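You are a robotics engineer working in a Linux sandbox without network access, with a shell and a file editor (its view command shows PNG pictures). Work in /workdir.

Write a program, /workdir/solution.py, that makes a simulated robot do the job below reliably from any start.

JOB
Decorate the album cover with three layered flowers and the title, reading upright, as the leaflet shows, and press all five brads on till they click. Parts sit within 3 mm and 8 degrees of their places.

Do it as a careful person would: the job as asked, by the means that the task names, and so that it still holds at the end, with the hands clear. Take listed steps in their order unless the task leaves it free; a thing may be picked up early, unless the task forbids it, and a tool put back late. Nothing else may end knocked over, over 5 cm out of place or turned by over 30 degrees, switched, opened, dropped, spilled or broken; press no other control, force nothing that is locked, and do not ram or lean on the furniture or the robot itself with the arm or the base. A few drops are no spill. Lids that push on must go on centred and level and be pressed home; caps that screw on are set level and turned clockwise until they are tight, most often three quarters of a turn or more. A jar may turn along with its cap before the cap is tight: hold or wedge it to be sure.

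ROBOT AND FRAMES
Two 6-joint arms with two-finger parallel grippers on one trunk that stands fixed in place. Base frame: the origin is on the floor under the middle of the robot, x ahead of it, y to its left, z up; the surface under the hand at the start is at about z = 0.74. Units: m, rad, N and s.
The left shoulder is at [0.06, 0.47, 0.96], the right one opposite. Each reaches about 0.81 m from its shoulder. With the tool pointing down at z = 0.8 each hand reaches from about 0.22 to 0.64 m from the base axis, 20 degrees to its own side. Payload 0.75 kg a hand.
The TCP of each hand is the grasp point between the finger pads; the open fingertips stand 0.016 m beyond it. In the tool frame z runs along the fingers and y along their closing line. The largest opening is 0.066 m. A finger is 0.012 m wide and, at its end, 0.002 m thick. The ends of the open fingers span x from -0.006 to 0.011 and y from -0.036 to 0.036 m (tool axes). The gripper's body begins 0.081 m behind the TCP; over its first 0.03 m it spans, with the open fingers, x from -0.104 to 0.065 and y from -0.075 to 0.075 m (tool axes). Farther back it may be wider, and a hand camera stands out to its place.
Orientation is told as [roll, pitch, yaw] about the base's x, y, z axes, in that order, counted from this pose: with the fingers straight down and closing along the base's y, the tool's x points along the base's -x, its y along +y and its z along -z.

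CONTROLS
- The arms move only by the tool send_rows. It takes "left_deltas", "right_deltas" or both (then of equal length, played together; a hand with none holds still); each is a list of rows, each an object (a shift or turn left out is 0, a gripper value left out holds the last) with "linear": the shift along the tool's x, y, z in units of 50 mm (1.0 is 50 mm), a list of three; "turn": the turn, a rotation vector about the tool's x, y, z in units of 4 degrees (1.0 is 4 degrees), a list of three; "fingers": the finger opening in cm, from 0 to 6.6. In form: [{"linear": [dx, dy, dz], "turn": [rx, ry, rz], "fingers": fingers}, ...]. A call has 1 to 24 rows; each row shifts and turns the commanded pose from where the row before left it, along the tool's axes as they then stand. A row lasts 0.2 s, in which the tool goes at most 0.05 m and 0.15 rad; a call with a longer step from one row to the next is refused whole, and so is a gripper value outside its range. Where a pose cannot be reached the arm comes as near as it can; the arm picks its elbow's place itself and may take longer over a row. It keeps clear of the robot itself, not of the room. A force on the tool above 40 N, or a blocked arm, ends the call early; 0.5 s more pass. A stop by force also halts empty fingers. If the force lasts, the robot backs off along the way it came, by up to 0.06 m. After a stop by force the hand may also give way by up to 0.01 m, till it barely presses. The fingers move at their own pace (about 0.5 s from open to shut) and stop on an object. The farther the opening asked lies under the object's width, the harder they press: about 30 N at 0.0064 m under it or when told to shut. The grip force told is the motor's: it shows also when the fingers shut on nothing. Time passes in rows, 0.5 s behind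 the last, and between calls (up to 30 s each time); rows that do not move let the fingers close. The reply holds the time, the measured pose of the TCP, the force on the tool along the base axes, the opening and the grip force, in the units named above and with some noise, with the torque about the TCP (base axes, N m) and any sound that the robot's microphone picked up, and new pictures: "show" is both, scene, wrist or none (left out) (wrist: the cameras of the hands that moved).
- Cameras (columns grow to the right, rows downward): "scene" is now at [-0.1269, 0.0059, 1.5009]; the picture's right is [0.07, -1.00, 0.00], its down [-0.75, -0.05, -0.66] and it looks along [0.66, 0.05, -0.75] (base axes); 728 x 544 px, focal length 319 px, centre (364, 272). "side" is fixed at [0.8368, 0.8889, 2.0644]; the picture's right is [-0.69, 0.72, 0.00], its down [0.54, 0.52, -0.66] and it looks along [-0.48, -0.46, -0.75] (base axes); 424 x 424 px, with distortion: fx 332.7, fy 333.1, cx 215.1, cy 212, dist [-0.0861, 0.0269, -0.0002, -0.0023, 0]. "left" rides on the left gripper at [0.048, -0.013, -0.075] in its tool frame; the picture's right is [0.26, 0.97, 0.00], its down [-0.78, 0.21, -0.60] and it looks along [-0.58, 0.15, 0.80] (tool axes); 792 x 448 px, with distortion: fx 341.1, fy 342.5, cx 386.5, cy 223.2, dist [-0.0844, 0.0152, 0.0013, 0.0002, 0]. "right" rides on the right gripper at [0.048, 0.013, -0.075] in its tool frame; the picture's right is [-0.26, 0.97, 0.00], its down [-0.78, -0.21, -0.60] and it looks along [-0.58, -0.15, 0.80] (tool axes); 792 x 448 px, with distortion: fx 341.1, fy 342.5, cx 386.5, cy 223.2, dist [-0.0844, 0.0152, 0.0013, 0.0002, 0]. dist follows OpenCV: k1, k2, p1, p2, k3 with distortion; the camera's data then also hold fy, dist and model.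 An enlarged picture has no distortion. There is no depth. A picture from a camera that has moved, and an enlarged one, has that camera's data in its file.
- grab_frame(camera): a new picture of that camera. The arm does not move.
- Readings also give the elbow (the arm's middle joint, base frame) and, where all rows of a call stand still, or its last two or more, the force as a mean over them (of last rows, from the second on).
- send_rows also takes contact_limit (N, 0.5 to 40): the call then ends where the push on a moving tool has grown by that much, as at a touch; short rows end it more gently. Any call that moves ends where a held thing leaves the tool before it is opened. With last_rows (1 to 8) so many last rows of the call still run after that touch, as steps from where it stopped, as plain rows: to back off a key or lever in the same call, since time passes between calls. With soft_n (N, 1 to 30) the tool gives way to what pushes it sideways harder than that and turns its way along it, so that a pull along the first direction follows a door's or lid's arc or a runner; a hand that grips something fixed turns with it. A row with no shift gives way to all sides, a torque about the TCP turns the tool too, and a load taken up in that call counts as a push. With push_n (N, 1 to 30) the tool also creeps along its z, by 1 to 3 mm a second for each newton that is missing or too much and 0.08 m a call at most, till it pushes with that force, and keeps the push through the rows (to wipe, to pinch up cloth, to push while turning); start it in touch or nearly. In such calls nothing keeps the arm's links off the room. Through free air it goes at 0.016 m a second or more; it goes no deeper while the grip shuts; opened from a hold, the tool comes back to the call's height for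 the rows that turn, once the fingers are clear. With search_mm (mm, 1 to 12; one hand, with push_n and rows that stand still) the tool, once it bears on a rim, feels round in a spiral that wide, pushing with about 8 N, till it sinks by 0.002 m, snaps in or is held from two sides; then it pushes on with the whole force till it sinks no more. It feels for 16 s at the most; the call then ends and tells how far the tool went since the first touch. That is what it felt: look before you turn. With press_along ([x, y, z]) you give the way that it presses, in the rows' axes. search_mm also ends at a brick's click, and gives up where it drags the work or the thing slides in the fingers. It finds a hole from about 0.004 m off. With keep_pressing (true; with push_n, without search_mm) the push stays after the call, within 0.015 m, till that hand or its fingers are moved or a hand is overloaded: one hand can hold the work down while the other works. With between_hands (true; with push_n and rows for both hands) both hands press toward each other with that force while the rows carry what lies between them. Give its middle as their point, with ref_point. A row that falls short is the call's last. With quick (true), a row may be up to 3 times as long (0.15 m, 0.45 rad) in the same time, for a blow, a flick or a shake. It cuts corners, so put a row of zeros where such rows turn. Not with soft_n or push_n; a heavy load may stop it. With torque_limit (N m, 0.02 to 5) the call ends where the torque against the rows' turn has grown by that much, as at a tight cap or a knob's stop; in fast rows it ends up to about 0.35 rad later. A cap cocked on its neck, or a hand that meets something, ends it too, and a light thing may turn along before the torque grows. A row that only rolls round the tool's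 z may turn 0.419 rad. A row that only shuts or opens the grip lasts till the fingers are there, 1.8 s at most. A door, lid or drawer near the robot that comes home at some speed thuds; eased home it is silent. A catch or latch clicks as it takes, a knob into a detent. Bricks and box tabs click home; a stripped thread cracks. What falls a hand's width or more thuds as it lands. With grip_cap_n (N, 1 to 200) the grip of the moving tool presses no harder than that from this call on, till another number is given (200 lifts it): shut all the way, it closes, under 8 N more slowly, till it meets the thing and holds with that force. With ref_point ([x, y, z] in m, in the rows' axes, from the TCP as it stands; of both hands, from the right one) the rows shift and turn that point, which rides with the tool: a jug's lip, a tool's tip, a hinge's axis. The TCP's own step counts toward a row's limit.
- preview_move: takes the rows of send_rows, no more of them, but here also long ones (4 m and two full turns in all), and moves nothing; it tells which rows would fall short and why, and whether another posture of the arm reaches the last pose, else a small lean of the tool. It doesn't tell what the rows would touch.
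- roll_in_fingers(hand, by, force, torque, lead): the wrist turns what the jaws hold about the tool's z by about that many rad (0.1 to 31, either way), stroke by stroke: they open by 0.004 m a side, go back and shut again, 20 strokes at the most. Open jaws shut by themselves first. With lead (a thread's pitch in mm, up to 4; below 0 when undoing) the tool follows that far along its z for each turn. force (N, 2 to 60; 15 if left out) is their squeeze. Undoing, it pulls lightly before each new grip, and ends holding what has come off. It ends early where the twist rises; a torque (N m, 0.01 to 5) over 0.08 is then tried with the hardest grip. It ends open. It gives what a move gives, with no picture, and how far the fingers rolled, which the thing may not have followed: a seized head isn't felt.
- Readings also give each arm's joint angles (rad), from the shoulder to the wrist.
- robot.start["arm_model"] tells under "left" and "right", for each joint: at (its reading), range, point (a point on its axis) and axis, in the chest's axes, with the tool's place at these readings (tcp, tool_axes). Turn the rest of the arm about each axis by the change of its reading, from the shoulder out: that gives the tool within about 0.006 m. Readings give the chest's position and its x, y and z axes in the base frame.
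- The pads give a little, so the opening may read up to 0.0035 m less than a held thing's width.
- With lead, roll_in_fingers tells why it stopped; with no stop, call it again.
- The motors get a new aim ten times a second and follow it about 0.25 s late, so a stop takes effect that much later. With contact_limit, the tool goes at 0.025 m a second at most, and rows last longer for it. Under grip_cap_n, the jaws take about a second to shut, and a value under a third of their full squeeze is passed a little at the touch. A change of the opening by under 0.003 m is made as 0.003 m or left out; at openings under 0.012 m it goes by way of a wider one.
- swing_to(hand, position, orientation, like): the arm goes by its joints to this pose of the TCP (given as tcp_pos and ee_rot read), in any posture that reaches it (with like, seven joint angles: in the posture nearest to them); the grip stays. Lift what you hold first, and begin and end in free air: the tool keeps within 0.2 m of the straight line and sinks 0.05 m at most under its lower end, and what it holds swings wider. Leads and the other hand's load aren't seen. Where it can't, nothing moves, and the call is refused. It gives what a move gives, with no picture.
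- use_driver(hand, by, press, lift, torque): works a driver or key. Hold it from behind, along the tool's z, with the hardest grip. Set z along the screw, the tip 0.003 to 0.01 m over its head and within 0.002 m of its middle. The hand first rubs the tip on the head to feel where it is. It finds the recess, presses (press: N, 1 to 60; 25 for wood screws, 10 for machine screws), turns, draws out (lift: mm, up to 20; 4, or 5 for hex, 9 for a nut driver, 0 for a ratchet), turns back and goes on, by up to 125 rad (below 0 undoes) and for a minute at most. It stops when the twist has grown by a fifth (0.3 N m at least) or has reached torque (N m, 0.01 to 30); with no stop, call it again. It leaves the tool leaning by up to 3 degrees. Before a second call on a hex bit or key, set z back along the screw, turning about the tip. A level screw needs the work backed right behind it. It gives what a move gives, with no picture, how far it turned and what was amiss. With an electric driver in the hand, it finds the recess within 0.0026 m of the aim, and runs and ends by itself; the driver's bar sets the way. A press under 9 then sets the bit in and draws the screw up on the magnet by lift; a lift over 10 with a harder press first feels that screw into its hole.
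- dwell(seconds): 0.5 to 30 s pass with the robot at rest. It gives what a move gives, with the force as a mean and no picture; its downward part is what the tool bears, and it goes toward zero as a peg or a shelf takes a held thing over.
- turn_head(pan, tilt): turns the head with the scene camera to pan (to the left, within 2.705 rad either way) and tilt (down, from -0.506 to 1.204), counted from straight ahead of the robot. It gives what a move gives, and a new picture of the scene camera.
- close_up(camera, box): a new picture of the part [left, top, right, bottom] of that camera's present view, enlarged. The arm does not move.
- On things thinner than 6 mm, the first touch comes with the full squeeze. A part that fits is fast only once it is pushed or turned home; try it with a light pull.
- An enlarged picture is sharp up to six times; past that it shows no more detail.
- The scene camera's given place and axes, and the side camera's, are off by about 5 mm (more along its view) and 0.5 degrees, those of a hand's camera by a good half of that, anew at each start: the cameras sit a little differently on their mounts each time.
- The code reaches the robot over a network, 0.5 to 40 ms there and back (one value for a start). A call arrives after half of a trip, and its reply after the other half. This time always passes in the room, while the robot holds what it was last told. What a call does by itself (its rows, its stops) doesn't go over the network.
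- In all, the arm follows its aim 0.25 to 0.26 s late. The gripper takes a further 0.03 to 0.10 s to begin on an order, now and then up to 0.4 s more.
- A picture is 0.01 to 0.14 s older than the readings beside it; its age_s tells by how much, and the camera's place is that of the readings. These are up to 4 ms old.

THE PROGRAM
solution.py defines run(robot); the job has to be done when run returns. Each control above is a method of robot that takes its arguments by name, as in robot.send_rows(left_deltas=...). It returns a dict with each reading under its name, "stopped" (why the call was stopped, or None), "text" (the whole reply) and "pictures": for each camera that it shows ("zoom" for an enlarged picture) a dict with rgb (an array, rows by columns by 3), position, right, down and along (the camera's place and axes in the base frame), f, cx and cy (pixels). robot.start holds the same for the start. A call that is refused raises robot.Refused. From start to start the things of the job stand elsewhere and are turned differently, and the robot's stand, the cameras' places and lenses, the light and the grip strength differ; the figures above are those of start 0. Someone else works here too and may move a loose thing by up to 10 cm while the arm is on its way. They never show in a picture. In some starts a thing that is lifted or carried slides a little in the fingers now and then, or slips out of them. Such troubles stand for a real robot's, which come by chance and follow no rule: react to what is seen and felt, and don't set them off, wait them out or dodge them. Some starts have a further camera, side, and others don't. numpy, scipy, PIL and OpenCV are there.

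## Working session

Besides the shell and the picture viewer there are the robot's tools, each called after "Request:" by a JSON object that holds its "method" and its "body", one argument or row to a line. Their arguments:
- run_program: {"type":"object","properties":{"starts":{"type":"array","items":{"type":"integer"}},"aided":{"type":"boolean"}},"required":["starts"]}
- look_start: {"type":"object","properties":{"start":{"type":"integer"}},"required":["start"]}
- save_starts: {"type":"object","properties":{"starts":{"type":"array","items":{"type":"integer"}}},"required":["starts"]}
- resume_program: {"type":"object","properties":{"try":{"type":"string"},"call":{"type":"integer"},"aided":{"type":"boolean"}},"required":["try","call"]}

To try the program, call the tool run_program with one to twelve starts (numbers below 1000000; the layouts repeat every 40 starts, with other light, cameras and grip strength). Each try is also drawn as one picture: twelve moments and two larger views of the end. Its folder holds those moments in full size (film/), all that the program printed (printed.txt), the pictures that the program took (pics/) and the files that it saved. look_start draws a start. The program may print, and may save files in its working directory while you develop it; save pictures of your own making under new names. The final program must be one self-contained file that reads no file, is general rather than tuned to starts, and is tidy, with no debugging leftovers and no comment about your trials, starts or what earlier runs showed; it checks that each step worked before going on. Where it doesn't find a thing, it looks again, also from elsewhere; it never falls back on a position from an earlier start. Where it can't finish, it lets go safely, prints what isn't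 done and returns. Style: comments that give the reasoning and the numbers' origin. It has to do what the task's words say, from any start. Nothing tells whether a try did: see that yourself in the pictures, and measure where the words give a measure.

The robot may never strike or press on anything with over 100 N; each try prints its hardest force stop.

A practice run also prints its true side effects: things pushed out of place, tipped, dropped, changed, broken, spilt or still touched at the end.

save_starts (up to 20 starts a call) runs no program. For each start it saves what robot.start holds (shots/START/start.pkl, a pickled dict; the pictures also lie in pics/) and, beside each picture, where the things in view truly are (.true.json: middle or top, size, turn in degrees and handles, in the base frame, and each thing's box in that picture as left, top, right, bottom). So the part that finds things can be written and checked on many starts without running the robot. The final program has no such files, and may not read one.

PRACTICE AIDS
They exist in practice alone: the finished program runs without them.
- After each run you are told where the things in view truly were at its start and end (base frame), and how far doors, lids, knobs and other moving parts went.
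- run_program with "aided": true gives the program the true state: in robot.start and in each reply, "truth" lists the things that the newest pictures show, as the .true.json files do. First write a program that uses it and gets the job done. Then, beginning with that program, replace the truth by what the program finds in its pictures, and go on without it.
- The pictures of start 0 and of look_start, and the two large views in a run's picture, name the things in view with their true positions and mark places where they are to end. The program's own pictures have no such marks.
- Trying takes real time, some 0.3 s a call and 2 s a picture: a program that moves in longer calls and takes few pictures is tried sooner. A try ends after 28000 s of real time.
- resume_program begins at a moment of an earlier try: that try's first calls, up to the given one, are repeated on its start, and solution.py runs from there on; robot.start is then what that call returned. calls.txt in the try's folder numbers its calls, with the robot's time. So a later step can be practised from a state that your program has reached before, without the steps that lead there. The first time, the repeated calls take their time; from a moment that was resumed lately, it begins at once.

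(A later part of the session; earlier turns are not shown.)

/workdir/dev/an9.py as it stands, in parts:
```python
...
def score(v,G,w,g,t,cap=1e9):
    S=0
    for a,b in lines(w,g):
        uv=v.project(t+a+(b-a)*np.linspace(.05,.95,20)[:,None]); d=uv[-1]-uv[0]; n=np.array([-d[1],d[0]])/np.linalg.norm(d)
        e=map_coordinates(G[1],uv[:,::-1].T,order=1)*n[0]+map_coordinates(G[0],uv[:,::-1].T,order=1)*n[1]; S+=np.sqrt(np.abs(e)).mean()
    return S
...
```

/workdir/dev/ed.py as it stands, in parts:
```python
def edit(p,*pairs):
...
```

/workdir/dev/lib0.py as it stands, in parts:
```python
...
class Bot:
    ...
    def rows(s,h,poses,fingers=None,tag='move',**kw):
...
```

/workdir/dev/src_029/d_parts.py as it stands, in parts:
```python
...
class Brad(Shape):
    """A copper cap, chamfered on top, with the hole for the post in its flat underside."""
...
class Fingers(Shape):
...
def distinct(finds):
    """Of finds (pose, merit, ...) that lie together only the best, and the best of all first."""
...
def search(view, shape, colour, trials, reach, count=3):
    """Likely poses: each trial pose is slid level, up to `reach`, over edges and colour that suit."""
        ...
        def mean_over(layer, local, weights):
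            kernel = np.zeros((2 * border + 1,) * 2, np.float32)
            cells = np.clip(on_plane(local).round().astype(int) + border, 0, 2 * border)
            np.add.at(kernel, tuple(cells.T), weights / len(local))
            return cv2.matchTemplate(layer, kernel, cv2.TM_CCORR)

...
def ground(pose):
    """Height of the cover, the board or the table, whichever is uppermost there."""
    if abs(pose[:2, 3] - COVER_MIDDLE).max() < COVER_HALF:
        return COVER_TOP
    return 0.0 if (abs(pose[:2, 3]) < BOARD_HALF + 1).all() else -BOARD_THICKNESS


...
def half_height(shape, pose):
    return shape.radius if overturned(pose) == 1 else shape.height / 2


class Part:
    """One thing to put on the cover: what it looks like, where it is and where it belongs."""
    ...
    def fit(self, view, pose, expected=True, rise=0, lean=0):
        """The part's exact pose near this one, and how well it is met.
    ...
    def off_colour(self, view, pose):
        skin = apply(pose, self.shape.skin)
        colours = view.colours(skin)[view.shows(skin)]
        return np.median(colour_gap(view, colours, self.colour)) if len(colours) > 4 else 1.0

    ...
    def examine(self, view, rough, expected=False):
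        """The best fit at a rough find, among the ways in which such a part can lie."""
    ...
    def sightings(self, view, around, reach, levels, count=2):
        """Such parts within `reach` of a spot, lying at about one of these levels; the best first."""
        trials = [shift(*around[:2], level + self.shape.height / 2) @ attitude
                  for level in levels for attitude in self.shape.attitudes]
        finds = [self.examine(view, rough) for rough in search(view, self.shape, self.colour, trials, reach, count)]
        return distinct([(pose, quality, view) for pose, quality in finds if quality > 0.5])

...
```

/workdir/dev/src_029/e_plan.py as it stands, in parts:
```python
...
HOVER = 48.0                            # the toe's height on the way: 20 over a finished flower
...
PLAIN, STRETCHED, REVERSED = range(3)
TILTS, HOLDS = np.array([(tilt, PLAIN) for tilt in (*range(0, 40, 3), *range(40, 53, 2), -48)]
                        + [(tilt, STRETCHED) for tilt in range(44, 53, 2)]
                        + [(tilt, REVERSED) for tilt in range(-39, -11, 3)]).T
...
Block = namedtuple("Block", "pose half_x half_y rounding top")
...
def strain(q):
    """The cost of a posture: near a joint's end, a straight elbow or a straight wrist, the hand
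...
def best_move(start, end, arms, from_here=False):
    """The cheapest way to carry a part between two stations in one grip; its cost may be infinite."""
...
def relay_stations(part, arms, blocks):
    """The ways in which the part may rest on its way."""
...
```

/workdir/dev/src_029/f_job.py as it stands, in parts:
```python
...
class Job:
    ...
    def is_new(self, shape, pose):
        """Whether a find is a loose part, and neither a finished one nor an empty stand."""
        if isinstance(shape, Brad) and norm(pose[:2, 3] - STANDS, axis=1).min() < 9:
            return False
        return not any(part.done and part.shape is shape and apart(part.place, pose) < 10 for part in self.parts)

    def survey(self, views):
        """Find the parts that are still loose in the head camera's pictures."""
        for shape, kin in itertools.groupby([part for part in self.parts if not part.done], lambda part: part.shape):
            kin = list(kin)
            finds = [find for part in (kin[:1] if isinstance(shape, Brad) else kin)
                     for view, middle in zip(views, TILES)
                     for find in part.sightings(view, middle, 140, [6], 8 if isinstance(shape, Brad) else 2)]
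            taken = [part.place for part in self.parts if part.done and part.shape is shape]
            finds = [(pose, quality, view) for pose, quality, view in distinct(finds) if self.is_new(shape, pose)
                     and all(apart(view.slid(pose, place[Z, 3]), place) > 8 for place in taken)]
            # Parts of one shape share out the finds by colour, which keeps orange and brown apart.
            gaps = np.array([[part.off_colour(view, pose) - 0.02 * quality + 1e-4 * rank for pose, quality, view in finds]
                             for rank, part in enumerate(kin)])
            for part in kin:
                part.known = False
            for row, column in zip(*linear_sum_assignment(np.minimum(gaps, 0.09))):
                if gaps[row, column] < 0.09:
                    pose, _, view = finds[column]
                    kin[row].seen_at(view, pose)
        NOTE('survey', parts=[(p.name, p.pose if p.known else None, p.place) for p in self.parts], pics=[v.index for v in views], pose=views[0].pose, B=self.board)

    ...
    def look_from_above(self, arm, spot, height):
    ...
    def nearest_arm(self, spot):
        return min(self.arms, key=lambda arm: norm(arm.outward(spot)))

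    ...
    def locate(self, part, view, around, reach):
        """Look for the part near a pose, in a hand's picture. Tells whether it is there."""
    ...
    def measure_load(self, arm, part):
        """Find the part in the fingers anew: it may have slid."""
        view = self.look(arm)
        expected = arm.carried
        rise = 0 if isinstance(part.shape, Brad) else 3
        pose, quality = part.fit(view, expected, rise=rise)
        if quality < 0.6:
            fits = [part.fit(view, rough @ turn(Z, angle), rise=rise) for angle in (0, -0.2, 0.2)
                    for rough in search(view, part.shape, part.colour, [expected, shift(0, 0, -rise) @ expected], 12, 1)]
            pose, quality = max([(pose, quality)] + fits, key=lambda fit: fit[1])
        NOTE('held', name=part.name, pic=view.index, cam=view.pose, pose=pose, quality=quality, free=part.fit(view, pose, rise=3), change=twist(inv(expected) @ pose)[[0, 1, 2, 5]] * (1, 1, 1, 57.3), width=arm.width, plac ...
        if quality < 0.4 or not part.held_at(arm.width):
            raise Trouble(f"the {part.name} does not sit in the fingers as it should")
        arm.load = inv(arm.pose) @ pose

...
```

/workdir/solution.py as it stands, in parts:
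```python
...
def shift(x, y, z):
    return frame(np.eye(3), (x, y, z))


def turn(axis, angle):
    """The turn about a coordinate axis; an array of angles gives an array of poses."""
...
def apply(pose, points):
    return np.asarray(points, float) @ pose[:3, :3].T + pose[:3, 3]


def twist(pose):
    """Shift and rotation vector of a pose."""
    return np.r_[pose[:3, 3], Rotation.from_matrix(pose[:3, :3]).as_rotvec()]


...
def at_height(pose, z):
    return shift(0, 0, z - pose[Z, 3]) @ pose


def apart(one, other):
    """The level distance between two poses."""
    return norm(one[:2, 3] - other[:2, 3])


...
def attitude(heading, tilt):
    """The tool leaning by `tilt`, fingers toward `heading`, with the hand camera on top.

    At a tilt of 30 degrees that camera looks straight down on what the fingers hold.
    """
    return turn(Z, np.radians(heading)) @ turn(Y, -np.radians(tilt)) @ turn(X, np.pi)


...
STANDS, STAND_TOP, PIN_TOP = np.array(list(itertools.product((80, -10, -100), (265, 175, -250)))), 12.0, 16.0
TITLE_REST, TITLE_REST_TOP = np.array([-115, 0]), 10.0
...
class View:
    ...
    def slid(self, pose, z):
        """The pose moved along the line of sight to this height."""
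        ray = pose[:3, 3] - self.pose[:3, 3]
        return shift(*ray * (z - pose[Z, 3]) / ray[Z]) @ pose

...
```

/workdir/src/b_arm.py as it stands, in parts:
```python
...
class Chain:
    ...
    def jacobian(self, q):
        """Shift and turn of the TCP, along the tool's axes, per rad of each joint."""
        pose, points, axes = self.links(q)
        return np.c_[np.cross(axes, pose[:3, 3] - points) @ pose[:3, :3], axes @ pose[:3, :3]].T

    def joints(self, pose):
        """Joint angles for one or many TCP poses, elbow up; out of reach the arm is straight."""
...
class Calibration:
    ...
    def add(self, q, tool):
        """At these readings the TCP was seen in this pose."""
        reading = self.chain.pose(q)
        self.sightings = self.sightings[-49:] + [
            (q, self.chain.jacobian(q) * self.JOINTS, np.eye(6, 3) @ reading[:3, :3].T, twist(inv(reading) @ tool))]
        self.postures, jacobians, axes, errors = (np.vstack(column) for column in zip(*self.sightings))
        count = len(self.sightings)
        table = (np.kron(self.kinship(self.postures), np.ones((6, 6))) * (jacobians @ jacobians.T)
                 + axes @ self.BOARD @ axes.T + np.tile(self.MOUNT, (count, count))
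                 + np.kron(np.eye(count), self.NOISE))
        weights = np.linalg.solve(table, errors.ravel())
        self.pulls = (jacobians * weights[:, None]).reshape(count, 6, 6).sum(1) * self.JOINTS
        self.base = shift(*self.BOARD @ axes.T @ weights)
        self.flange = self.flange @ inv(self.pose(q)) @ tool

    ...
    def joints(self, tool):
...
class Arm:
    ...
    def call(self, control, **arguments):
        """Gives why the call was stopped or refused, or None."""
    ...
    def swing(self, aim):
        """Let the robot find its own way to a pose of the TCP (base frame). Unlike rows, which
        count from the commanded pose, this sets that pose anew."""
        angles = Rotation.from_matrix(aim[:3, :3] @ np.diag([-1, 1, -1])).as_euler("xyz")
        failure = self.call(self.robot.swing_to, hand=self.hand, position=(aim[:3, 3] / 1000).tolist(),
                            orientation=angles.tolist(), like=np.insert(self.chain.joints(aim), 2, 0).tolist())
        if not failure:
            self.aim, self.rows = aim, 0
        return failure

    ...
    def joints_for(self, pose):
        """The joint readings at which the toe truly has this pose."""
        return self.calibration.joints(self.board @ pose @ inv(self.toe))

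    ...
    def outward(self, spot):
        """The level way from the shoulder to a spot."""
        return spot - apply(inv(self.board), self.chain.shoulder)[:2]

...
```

```bash
cd /workdir; cat src/c_view.py; python dev/build.py; awk 'length>100' solution.py | wc -l; awk 'length>110 {print NR": "$0}' solution.py
```

```text
# ---------------------------------------------------------------------------------------------
# Pictures and the map of the board
# ---------------------------------------------------------------------------------------------

# The kit, as measured on it. The board lies on the table and the cover in brackets on the board.
TABLE_HEIGHT = 740.0
BOARD_HALF, BOARD_THICKNESS = np.array([165.0, 345.0]), 18.0
COVER_MIDDLE, COVER_HALF, COVER_TOP = np.array([40.0, 0.0]), 102.5, 3.0
SPINE = 14.0                            # the brown strip along the cover's left edge
COVER_GREEN = np.array([0.50, 0.69, 0.42])      # as multiples of the board's grey
GRID_PITCH, GRID_ORIGIN = 25.42, np.array([0.1, -12.7])
# Built into the board: nine pinned stands for the rosettes and a pair of rests for the title.
STANDS, STAND_TOP, PIN_TOP = np.array(list(itertools.product((80, -10, -100), (265, 175, -250)))), 12.0, 16.0
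TITLE_REST, TITLE_REST_TOP = np.array([-115, 0]), 10.0


def told_pose(picture):
    """The camera's pose in the base frame, as the robot believes it to be."""
    axes = np.array([picture["right"], picture["down"], picture["along"]]).T
    return frame(Rotation.from_matrix(axes).as_matrix(), 1000 * np.array(picture["position"]))


def lattice(middle, half, spacing):
    """Points of a level patch round `middle`; rows run along x and columns along y."""
    counts = np.ceil(np.broadcast_to(half, 2) / spacing - 1e-6)
    x, y = np.meshgrid(*[np.arange(-n, n + 1) * spacing for n in counts], indexing="ij")
    return np.stack([x, y, np.zeros_like(x)], -1) + middle


class View:
    """A picture with its lens and its camera's pose."""

    def __init__(self, picture, pose):
        self.rgb = np.asarray(picture["rgb"], np.float32)
        self.size = np.array(self.rgb.shape[1::-1])
        self.pose = pose
        self.focal = np.array([picture["f"], picture.get("fy", picture["f"])])
        self.centre = np.array([picture["cx"], picture["cy"]]) - 0.5
        self.distortion = np.array(picture.get("dist", np.zeros(5)), float)
        self.free = np.ones(self.rgb.shape[:2], np.float32)     # 0 where the fingers are
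        self.grey = None                                        # the board's colour in this camera
        self.ceiling = np.percentile(self.rgb.max(-1), 99.7)    # where its colours wash out

    @property
    def near(self):
        return self.pose[Z, 3] < 300

    def project(self, points):
        local = apply(inv(self.pose), points)
        depth = np.maximum(local[..., Z], 1.0)
        x, y = local[..., X] / depth, local[..., Y] / depth
        k1, k2, p1, p2, k3 = self.distortion
        r = np.minimum(x * x + y * y, 4)
        gain = 1 + r * (k1 + r * (k2 + r * k3))
        return self.centre + self.focal * np.stack(
            [x * gain + 2 * p1 * x * y + p2 * (r + 2 * x * x),
             y * gain + 2 * p2 * x * y + p1 * (r + 2 * y * y)], -1)

    def at(self, pixels, layer=None):
        """The picture, or another layer of its size, at these pixels (two axes of them at most)."""
        grid = np.float32(pixels).reshape(-1, pixels.shape[-2], 2)
        if layer is None:
            values = cv2.remap(self.rgb, grid, None, cv2.INTER_LINEAR, borderMode=cv2.BORDER_REPLICATE)
            return values.reshape(pixels.shape[:-1] + (3,))
        return cv2.remap(layer, grid, None, cv2.INTER_NEAREST).reshape(pixels.shape[:-1])

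    def colours(self, points):
        return self.at(self.project(points))

    def shows(self, points):
        return self.at(self.project(points), self.free) > 0

    def slid(self, pose, z):
        """The pose moved along the line of sight to this height."""
        ray = pose[:3, 3] - self.pose[:3, 3]
        return shift(*ray * (z - pose[Z, 3]) / ray[Z]) @ pose

    def off_centre(self, point):
        """0 in the middle of the picture, 1 at its border."""
        return abs(2 * self.project(point) / self.size - 1).max()


def fit_pose(pose, residuals, scale, spread):
    """One robust Gauss-Newton step; `spread` is how freely each of the six components may move."""
    now = residuals(pose)
    weights = np.repeat(1 / (scale + (now ** 2).sum(1) / scale), now.shape[1])
    slopes = np.array([(residuals(nudged(pose, probe * 1e-4)) - now).ravel() * 1e4
                       for probe in np.diag(spread)]).T * weights[:, None]
    step = np.linalg.solve(slopes.T @ slopes + np.eye(6), -slopes.T @ (now.ravel() * weights))
    return nudged(pose, step * spread)


class BoardMap:
    """Marks by which a camera finds its pose: the grid's crossings and patches of the ferns."""

    SPACING, HALF = 0.4, 7.2            # a mark is 37 x 37 samples, about as fine as the pictures

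    def __init__(self, views):
        """Map the board from enlarged pictures of the head camera, and correct their pose."""
        line = np.exp(-0.5 * (lattice(0, self.HALF, self.SPACING)[..., :2] / 0.5) ** 2)
        cross = np.float32(line.max(-1))
        cross -= cv2.GaussianBlur(cross, (0, 0), 3)
        self.marks = [(point, cross)
                      for point in lattice((*GRID_ORIGIN, 0), BOARD_HALF, GRID_PITCH).reshape(-1, 3)
                      if (abs(point[:2]) < BOARD_HALF - 8).all()
                      and abs(point[:2] - COVER_MIDDLE).max() > COVER_HALF + 10]
        points, misses = self.register(views, 10)
        # The printed lines are not quite evenly spaced: put each where it is seen.
        for point, _ in self.marks:
            for axis in (X, Y):
                same = abs(points[:, axis] - point[axis]) < 2
                point[axis] += np.median(misses[same, axis]) if same.any() else 0
        for point in lattice((*COVER_MIDDLE, COVER_TOP), 94, 9.4).reshape(-1, 3):
            view = min(views, key=lambda view: view.off_centre(point))
            patch = view.colours(lattice(point, self.HALF + 8 * self.SPACING, self.SPACING))
            pattern, inner = self.relief(patch)[8:-8, 8:-8], patch[8:-8, 8:-8] / view.grey
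            detail = np.linalg.eigvalsh(np.cov([slope.ravel() for slope in np.gradient(pattern)]))
            # Only flat, green patches with detail in every direction: no posts, no blank cloth.
            if detail[0] > 1e-4 and (inner[..., 1] > 1.08 * inner[..., 0]).mean() > 0.995:
                self.marks.append((point, pattern))

    @staticmethod
    def relief(patch):
        """Fine light and dark detail, free of shadows and of the picture's brightness."""
        light = np.log(patch @ np.float32([0.4, 0.5, 0.1]) + 8)
        return np.clip(cv2.GaussianBlur(light, (0, 0), 0.7) - cv2.GaussianBlur(light, (0, 0), 3),
                       -0.12, 0.12)

    def matches(self, view, reach):
        """Each mark that is found within `reach`, with the camera's ray to it."""
        shown = view.shows(np.array([point for point, _ in self.marks]))
        for point, pattern in itertools.compress(self.marks, shown):
            if point[Z] == 0 and reach > GRID_PITCH / 2:
                continue                # so far off, one crossing cannot be told from the next
            patch = self.relief(view.colours(lattice(point, self.HALF + reach, self.SPACING)))
            score = cv2.matchTemplate(patch, pattern, cv2.TM_CCOEFF_NORMED)
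            i, j = np.unravel_index(score.argmax(), score.shape)
            if score[i, j] > 0.5 and 0 < min(i, j) and max(i, j) < len(score) - 1:
                before, peak, after = np.array([score[i - 1:i + 2, j], score[i, j - 1:j + 2]]).T
                place = (i, j) + (before - after) / (2 * (before - 2 * peak + after) - 1e-9)
                seen = point + (*(place - len(score) // 2) * self.SPACING, 0)
                yield point, apply(inv(view.pose), seen)

    def register(self, views, reach):
        """Correct the pose that these views share. Gives the matched marks and their misses."""
        def misses(pose):
            rays = local @ pose[:3, :3].T
            return (pose[:3, 3] + rays * (points - pose[:3, 3])[:, Z:] / rays[:, Z:] - points)[:, :2]

        pose = views[0].pose
        for within in (reach, 4, 1.6):
            found = [match for view in views for match in self.matches(view, within)]
            if len(found) < 6:
                raise Trouble("too little of the board is in view")
            points, local = map(np.array, zip(*found))
            for scale in np.geomspace(within, 0.2, 10):
                pose = fit_pose(pose, misses, scale, [20] * 3 + [0.1] * 3)
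            for view in views:
                view.pose = pose
        good = norm(misses(pose), axis=1) < 0.8
        if good.sum() < max(6, 0.6 * len(good)):
            raise Trouble("the picture does not match the board")
        # The white balance comes from the plain ground round the marks, where it is not in shadow.
        greys = []
        for point in points[good]:
            view = min(views, key=lambda view: view.off_centre(point))
            plain = np.percentile(view.colours(point + ring(6, 0, 21)), 30, axis=0)
            greys.append(plain / COVER_GREEN if point[Z] else plain)
        greys.sort(key=sum)
        for view in views:
            view.grey = np.median(greys[len(greys) // 3:], 0)
        return points[good], misses(pose)[good]


def find_board(picture):
    """The board's pose in the base frame, from the green cover on it; None if that isn't seen."""
    view = View(picture, told_pose(picture))
    spacing, top = 2.0, TABLE_HEIGHT + BOARD_THICKNESS
    points = lattice((550, 0, top + COVER_TOP), (400, 600), spacing)
    red, green, blue = np.moveaxis(cv2.GaussianBlur(view.colours(points), (0, 0), 1) + 8, -1, 0)
    mask = np.uint8((green > 1.05 * red) & (green * green > 1.5 * red * blue) & view.shows(points))
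    mask = cv2.morphologyEx(mask, cv2.MORPH_OPEN, np.ones((3, 3), np.uint8))
    for contour in cv2.findContours(mask, cv2.RETR_EXTERNAL, cv2.CHAIN_APPROX_NONE)[0]:
        outline = np.float32(points[contour[:, 0, 1], contour[:, 0, 0], :2])
        middle, sides, angle = cv2.minAreaRect(outline)
        if (abs(np.array(sides) - (2 * COVER_HALF - SPINE / 2)).max() < 22
                and cv2.contourArea(outline) > 0.8 * sides[0] * sides[1]):
            yaw = np.radians(wrapped(angle, 90))
            return shift(*middle, top) @ turn(Z, yaw) @ shift(*(-COVER_MIDDLE + (0, SPINE / 2)), 0)
    return None
101
190:             (q, self.chain.jacobian(q) * self.JOINTS, np.eye(6, 3) @ reading[:3, :3].T, twist(inv(reading) @ tool))]
271:                             orientation=angles.tolist(), like=np.insert(self.chain.joints(aim), 2, 0).tolist())
310:             failure = self.call(self.robot.send_rows, **{self.hand + "_deltas": rows[first:first + 24]}, **options)
714:         self.corners = np.array(list(itertools.product((-15.9, 15.9), (-46.9, 46.9), (-2, 2)))) * (squash, 1, 1)
849:         score = ((mean_over(straight, outline, np.cos(doubled)) + mean_over(slanted, outline, np.sin(doubled)))
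851:         peaks = (score == cv2.dilate(score, np.ones((11, 11), np.uint8))) & (score > max(0.03, score.max() / 4))
986:             for rough in search(view, self.shape, self.colour, trial @ turn(Z, np.array([0, -0.3, 0.3])), 6, 1):
1031:         finds = [self.examine(view, rough) for rough in search(view, self.shape, self.colour, trials, reach, count)]
1085:         blocks += [Block(corner @ shift(4, -11, 0), 4, 19, 0, 8), Block(corner @ shift(-11, 4, 0), 19, 4, 0, 8)]
1105:     walls = [np.linspace(a, b, 4)[:3] for corners in sections for a, b in zip(corners, np.roll(corners, 1, 0))]
1143:     costs = np.array([np.maximum(strain(arm.joints_for(toes)), strain(arm.joints_for(hovering))) for arm in arms])
1160:         raised |= z - ground(pose) > TITLE_REST_TOP and norm((x, y) - np.r_[STANDS, [TITLE_REST]], axis=1).min() < 15
1166:         leans[HOLDS == REVERSED] = shift(-1.5, 0, -1.3) @ attitude(0, TILTS[HOLDS == REVERSED]) @ shift(-10, 0, 0)
1173:             costs = np.maximum(costs, costs[:, flat] if final else 0) + 1.5 * (headings != headings[flat])[:, None]
1188:             allowed = np.outer(*[station.round | (np.arange(len(station.toes)) == 0) for station in (start, end)])
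1207:     distances = np.array([norm((apply(arm.board, spots) - arm.chain.shoulder)[:, :2], axis=1) for arm in arms])
1234:         pose = at_height(place, max(place[Z, 3], raised * (part.tip - 2.5))) @ turn(Z, turns * part.shape.period)
1244:     toes = shift(*part.pose[:3, 3] + (0, 0, part.shape.height / 2)) @ attitude(np.arange(0, 360, 5)[:, None], TILTS)
1257:         remaining = {station: best_move(station, end, arms).cost for station in relay_stations(part, arms, blocks)}
1369:             self.parts.append(Part(f"brad {number}", brad, "copper", seat @ shift(0, 0, Brad.height / 2), tip))
1375:         return not any(part.done and part.shape is shape and apart(part.place, pose) < 10 for part in self.parts)
1379:         for shape, kin in itertools.groupby([part for part in self.parts if not part.done], lambda part: part.shape):
1385:             finds = [(pose, quality, view) for pose, quality, view in distinct(finds) if self.is_new(shape, pose)
1388:             gaps = np.array([[part.off_colour(view, pose) - 0.02 * quality + 1e-4 * rank for pose, quality, view in finds]
1455:         levels = {around[Z, 3] - half_height(part.shape, around), ground(around), ground(shift(20, 0, 0) @ around)}
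1472:         if self.locate(part, self.look_from_above(self.nearest_arm(last[:2, 3]), last[:2, 3], HOVER), last, 35):
1559:                     for rough in search(view, part.shape, part.colour, [expected, shift(0, 0, -rise) @ expected], 12, 1)]
```

```bash
cd /workdir/dev; cat ed.py; grep -n "def aims" ../src/b_arm.py; python - <<'E'
from ed import edit
edit('b_arm.py',
("""        self.sightings = self.sightings[-49:] + [
            (q, self.chain.jacobian(q) * self.JOINTS, np.eye(6, 3) @ reading[:3, :3].T, twist(inv(reading) @ tool))]
""","""        by_joints, by_board = self.chain.jacobian(q) * self.JOINTS, np.eye(6, 3) @ reading[:3, :3].T
        self.sightings = self.sightings[-49:] + [(q, by_joints, by_board, twist(inv(reading) @ tool))]
"""),
("""        failure = self.call(self.robot.swing_to, hand=self.hand, position=(aim[:3, 3] / 1000).tolist(),
                            orientation=angles.tolist(), like=np.insert(self.chain.joints(aim), 2, 0).tolist())
""","""        posture = np.insert(self.chain.joints(aim), 2, 0)       # of its seven angles, the third is idle
        failure = self.call(self.robot.swing_to, hand=self.hand, position=(aim[:3, 3] / 1000).tolist(),
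                            orientation=angles.tolist(), like=posture.tolist())
"""),
("""            failure = self.call(self.robot.send_rows, **{self.hand + "_deltas": rows[first:first + 24]}, **options)
""","""            options[self.hand + "_deltas"] = rows[first:first + 24]
            failure = self.call(self.robot.send_rows, **options)
"""))
edit('d_parts.py',
("""        self.corners = np.array(list(itertools.product((-15.9, 15.9), (-46.9, 46.9), (-2, 2)))) * (squash, 1, 1)
""","""        self.corners = np.array(list(itertools.product((-1, 1), repeat=3))) * (15.9 * squash, 46.9, 2)
"""),
("""        score = ((mean_over(straight, outline, np.cos(doubled)) + mean_over(slanted, outline, np.sin(doubled)))
                 * mean_over(likeness, shape.skin, 1))
        peaks = (score == cv2.dilate(score, np.ones((11, 11), np.uint8))) & (score > max(0.03, score.max() / 4))
""","""        score = mean_over(straight, outline, np.cos(doubled)) + mean_over(slanted, outline, np.sin(doubled))
        score *= mean_over(likeness, shape.skin, 1)
        peaks = score == cv2.dilate(score, np.ones((11, 11), np.uint8))
        peaks &= score > max(0.03, score.max() / 4)
"""),
("""            for rough in search(view, self.shape, self.colour, trial @ turn(Z, np.array([0, -0.3, 0.3])), 6, 1):
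""","""            trials = trial @ turn(Z, np.array([0, -0.3, 0.3]))
            for rough in search(view, self.shape, self.colour, trials, 6, 1):
"""),
("""        finds = [self.examine(view, rough) for rough in search(view, self.shape, self.colour, trials, reach, count)]
""","""        finds = [self.examine(view, rough)
                 for rough in search(view, self.shape, self.colour, trials, reach, count)]
"""))
edit('e_plan.py',
("""        blocks += [Block(corner @ shift(4, -11, 0), 4, 19, 0, 8), Block(corner @ shift(-11, 4, 0), 19, 4, 0, 8)]
""","""        blocks += [Block(corner @ shift(4, -11, 0), 4, 19, 0, 8),
                   Block(corner @ shift(-11, 4, 0), 19, 4, 0, 8)]
"""),
("""    walls = [np.linspace(a, b, 4)[:3] for corners in sections for a, b in zip(corners, np.roll(corners, 1, 0))]
""","""    walls = [np.linspace(a, b, 4)[:3]
             for corners in sections for a, b in zip(corners, np.roll(corners, 1, 0))]
"""),
("""    costs = np.array([np.maximum(strain(arm.joints_for(toes)), strain(arm.joints_for(hovering))) for arm in arms])
""","""    costs = np.array([np.maximum(strain(arm.joints_for(toes)), strain(arm.joints_for(hovering)))
                      for arm in arms])
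"""),
("""        raised |= z - ground(pose) > TITLE_REST_TOP and norm((x, y) - np.r_[STANDS, [TITLE_REST]], axis=1).min() < 15
""","""        near_support = norm((x, y) - np.r_[STANDS, [TITLE_REST]], axis=1).min() < 15
        raised |= near_support and z - ground(pose) > TITLE_REST_TOP
"""),
("""        leans[HOLDS == REVERSED] = shift(-1.5, 0, -1.3) @ attitude(0, TILTS[HOLDS == REVERSED]) @ shift(-10, 0, 0)
""","""        backward = HOLDS == REVERSED                                # led by the tips' other corners
        leans[backward] = shift(-1.5, 0, -1.3) @ attitude(0, TILTS[backward]) @ shift(-10, 0, 0)
"""),
("""            costs = np.maximum(costs, costs[:, flat] if final else 0) + 1.5 * (headings != headings[flat])[:, None]
""","""            costs = np.maximum(costs, costs[:, flat] if final else 0)
            costs += 1.5 * (headings != headings[flat])[:, None]
"""),
("""            allowed = np.outer(*[station.round | (np.arange(len(station.toes)) == 0) for station in (start, end)])
""","""            allowed = np.outer(*[station.round | (np.arange(len(station.toes)) == 0)
                                 for station in (start, end)])
"""),
("""    distances = np.array([norm((apply(arm.board, spots) - arm.chain.shoulder)[:, :2], axis=1) for arm in arms])
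    awkward = abs(distances - 450)
""","""    awkward = np.array([abs(norm(arm.outward(spots[:, :2]), axis=1) - 450) for arm in arms])
"""),
("""        pose = at_height(place, max(place[Z, 3], raised * (part.tip - 2.5))) @ turn(Z, turns * part.shape.period)
""","""        level = max(place[Z, 3], raised * (part.tip - 2.5))
        pose = at_height(place, level) @ turn(Z, turns * part.shape.period)
"""),
("""    toes = shift(*part.pose[:3, 3] + (0, 0, part.shape.height / 2)) @ attitude(np.arange(0, 360, 5)[:, None], TILTS)
""","""    top = part.pose[:3, 3] + (0, 0, part.shape.height / 2)
    toes = shift(*top) @ attitude(np.arange(0, 360, 5)[:, None], TILTS)
"""),
("""        remaining = {station: best_move(station, end, arms).cost for station in relay_stations(part, arms, blocks)}
""","""        remaining = {station: best_move(station, end, arms).cost
                     for station in relay_stations(part, arms, blocks)}
"""))
edit('f_job.py',
("""            self.parts.append(Part(f"brad {number}", brad, "copper", seat @ shift(0, 0, Brad.height / 2), tip))
""","""            place = seat @ shift(0, 0, Brad.height / 2)
            self.parts.append(Part(f"brad {number}", brad, "copper", place, tip))
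"""),
("""        return not any(part.done and part.shape is shape and apart(part.place, pose) < 10 for part in self.parts)
""","""        return all(apart(place, pose) >= 10 for place in self.filled_places(shape))

    def filled_places(self, shape):
        return [part.place for part in self.parts if part.done and part.shape is shape]
"""),
("""        for shape, kin in itertools.groupby([part for part in self.parts if not part.done], lambda part: part.shape):
""","""        loose = [part for part in self.parts if not part.done]
        for shape, kin in itertools.groupby(loose, lambda part: part.shape):
"""),
("""            taken = [part.place for part in self.parts if part.done and part.shape is shape]
            finds = [(pose, quality, view) for pose, quality, view in distinct(finds) if self.is_new(shape, pose)
                     and all(apart(view.slid(pose, place[Z, 3]), place) > 8 for place in taken)]
""","""            filled = self.filled_places(shape)
            finds = [(pose, quality, view) for pose, quality, view in distinct(finds)
                     if self.is_new(shape, pose)
                     and all(apart(view.slid(pose, place[Z, 3]), place) > 8 for place in filled)]
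"""),
("""            gaps = np.array([[part.off_colour(view, pose) - 0.02 * quality + 1e-4 * rank for pose, quality, view in finds]
                             for rank, part in enumerate(kin)])
""","""            gaps = np.array([[part.off_colour(view, pose) - 0.02 * quality + 1e-4 * rank
                              for pose, quality, view in finds] for rank, part in enumerate(kin)])
"""),
("""        levels = {around[Z, 3] - half_height(part.shape, around), ground(around), ground(shift(20, 0, 0) @ around)}
""","""        levels = {around[Z, 3] - half_height(part.shape, around),
                  ground(around), ground(shift(20, 0, 0) @ around)}
"""),
("""        if self.locate(part, self.look_from_above(self.nearest_arm(last[:2, 3]), last[:2, 3], HOVER), last, 35):
""","""        view = self.look_from_above(self.nearest_arm(last[:2, 3]), last[:2, 3], HOVER)
        if self.locate(part, view, last, 35):
"""),
("""            fits = [part.fit(view, rough @ turn(Z, angle), rise=rise) for angle in (0, -0.2, 0.2)
                    for rough in search(view, part.shape, part.colour, [expected, shift(0, 0, -rise) @ expected], 12, 1)]
""","""            trials = [expected, shift(0, 0, -rise) @ expected]
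            fits = [part.fit(view, rough @ turn(Z, angle), rise=rise)
                    for rough in search(view, part.shape, part.colour, trials, 12, 1)
                    for angle in (0, -0.2, 0.2)]
"""))
E
cd ..; python dev/build.py; awk 'length>110 {print NR": "$0}' solution.py; python -m pyflakes solution.py 2>&1 | head; python dev/build.py rec.py; cd dev; python - <<'E'
from env import *
import collections
c=collections.defaultdict(list)
for d in sorted(glob.glob('/workdir/runs/*')):
    n,s=os.path.basename(d).split('_start'); c[int(s)%40].append(int(n))
for k in range(40): print(k,[n for n in c[k] if n>=20],end='; ')
E
```

```text
def edit(p,*pairs):
    p='/workdir/src/'+p if '/' not in p else p
    s=open(p).read()
    for old,new in pairs:
        if isinstance(old,tuple): old=s[s.index(old[0]):s.index(old[1],s.index(old[0])) if old[1] else None]
        assert s.count(old)==1,(p,old,s.count(old))
        s=s.replace(old,new)
    open(p,'w').write(s)
204:    def aims(self, path, trim=0):
python3.13: No module named pyflakes
0 [20, 23, 24]; 1 [28]; 2 [25]; 3 [20, 25, 28]; 4 [24]; 5 [25]; 6 [25]; 7 [25]; 8 [25]; 9 [25, 28]; 10 [20, 23]; 11 [20, 23]; 12 [25, 28]; 13 [25]; 14 [25, 28, 29]; 15 [27]; 16 [26, 28, 29, 29]; 17 [20, 26]; 18 [27]; 19 [26]; 20 [27]; 21 [20, 21, 22, 23, 23, 24, 24]; 22 [20, 21, 21, 21, 22, 22, 24, 24, 25, 25, 29]; 23 [26]; 24 [27]; 25 [20, 23]; 26 [26]; 27 [27]; 28 [20, 21, 23]; 29 [27]; 30 [26]; 31 [27]; 32 [27]; 33 [20, 21, 23]; 34 [27, 29]; 35 [20, 21, 22, 23, 24]; 36 [27, 29]; 37 [27]; 38 [20, 21, 22, 23, 24]; 39 [27]; 
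```

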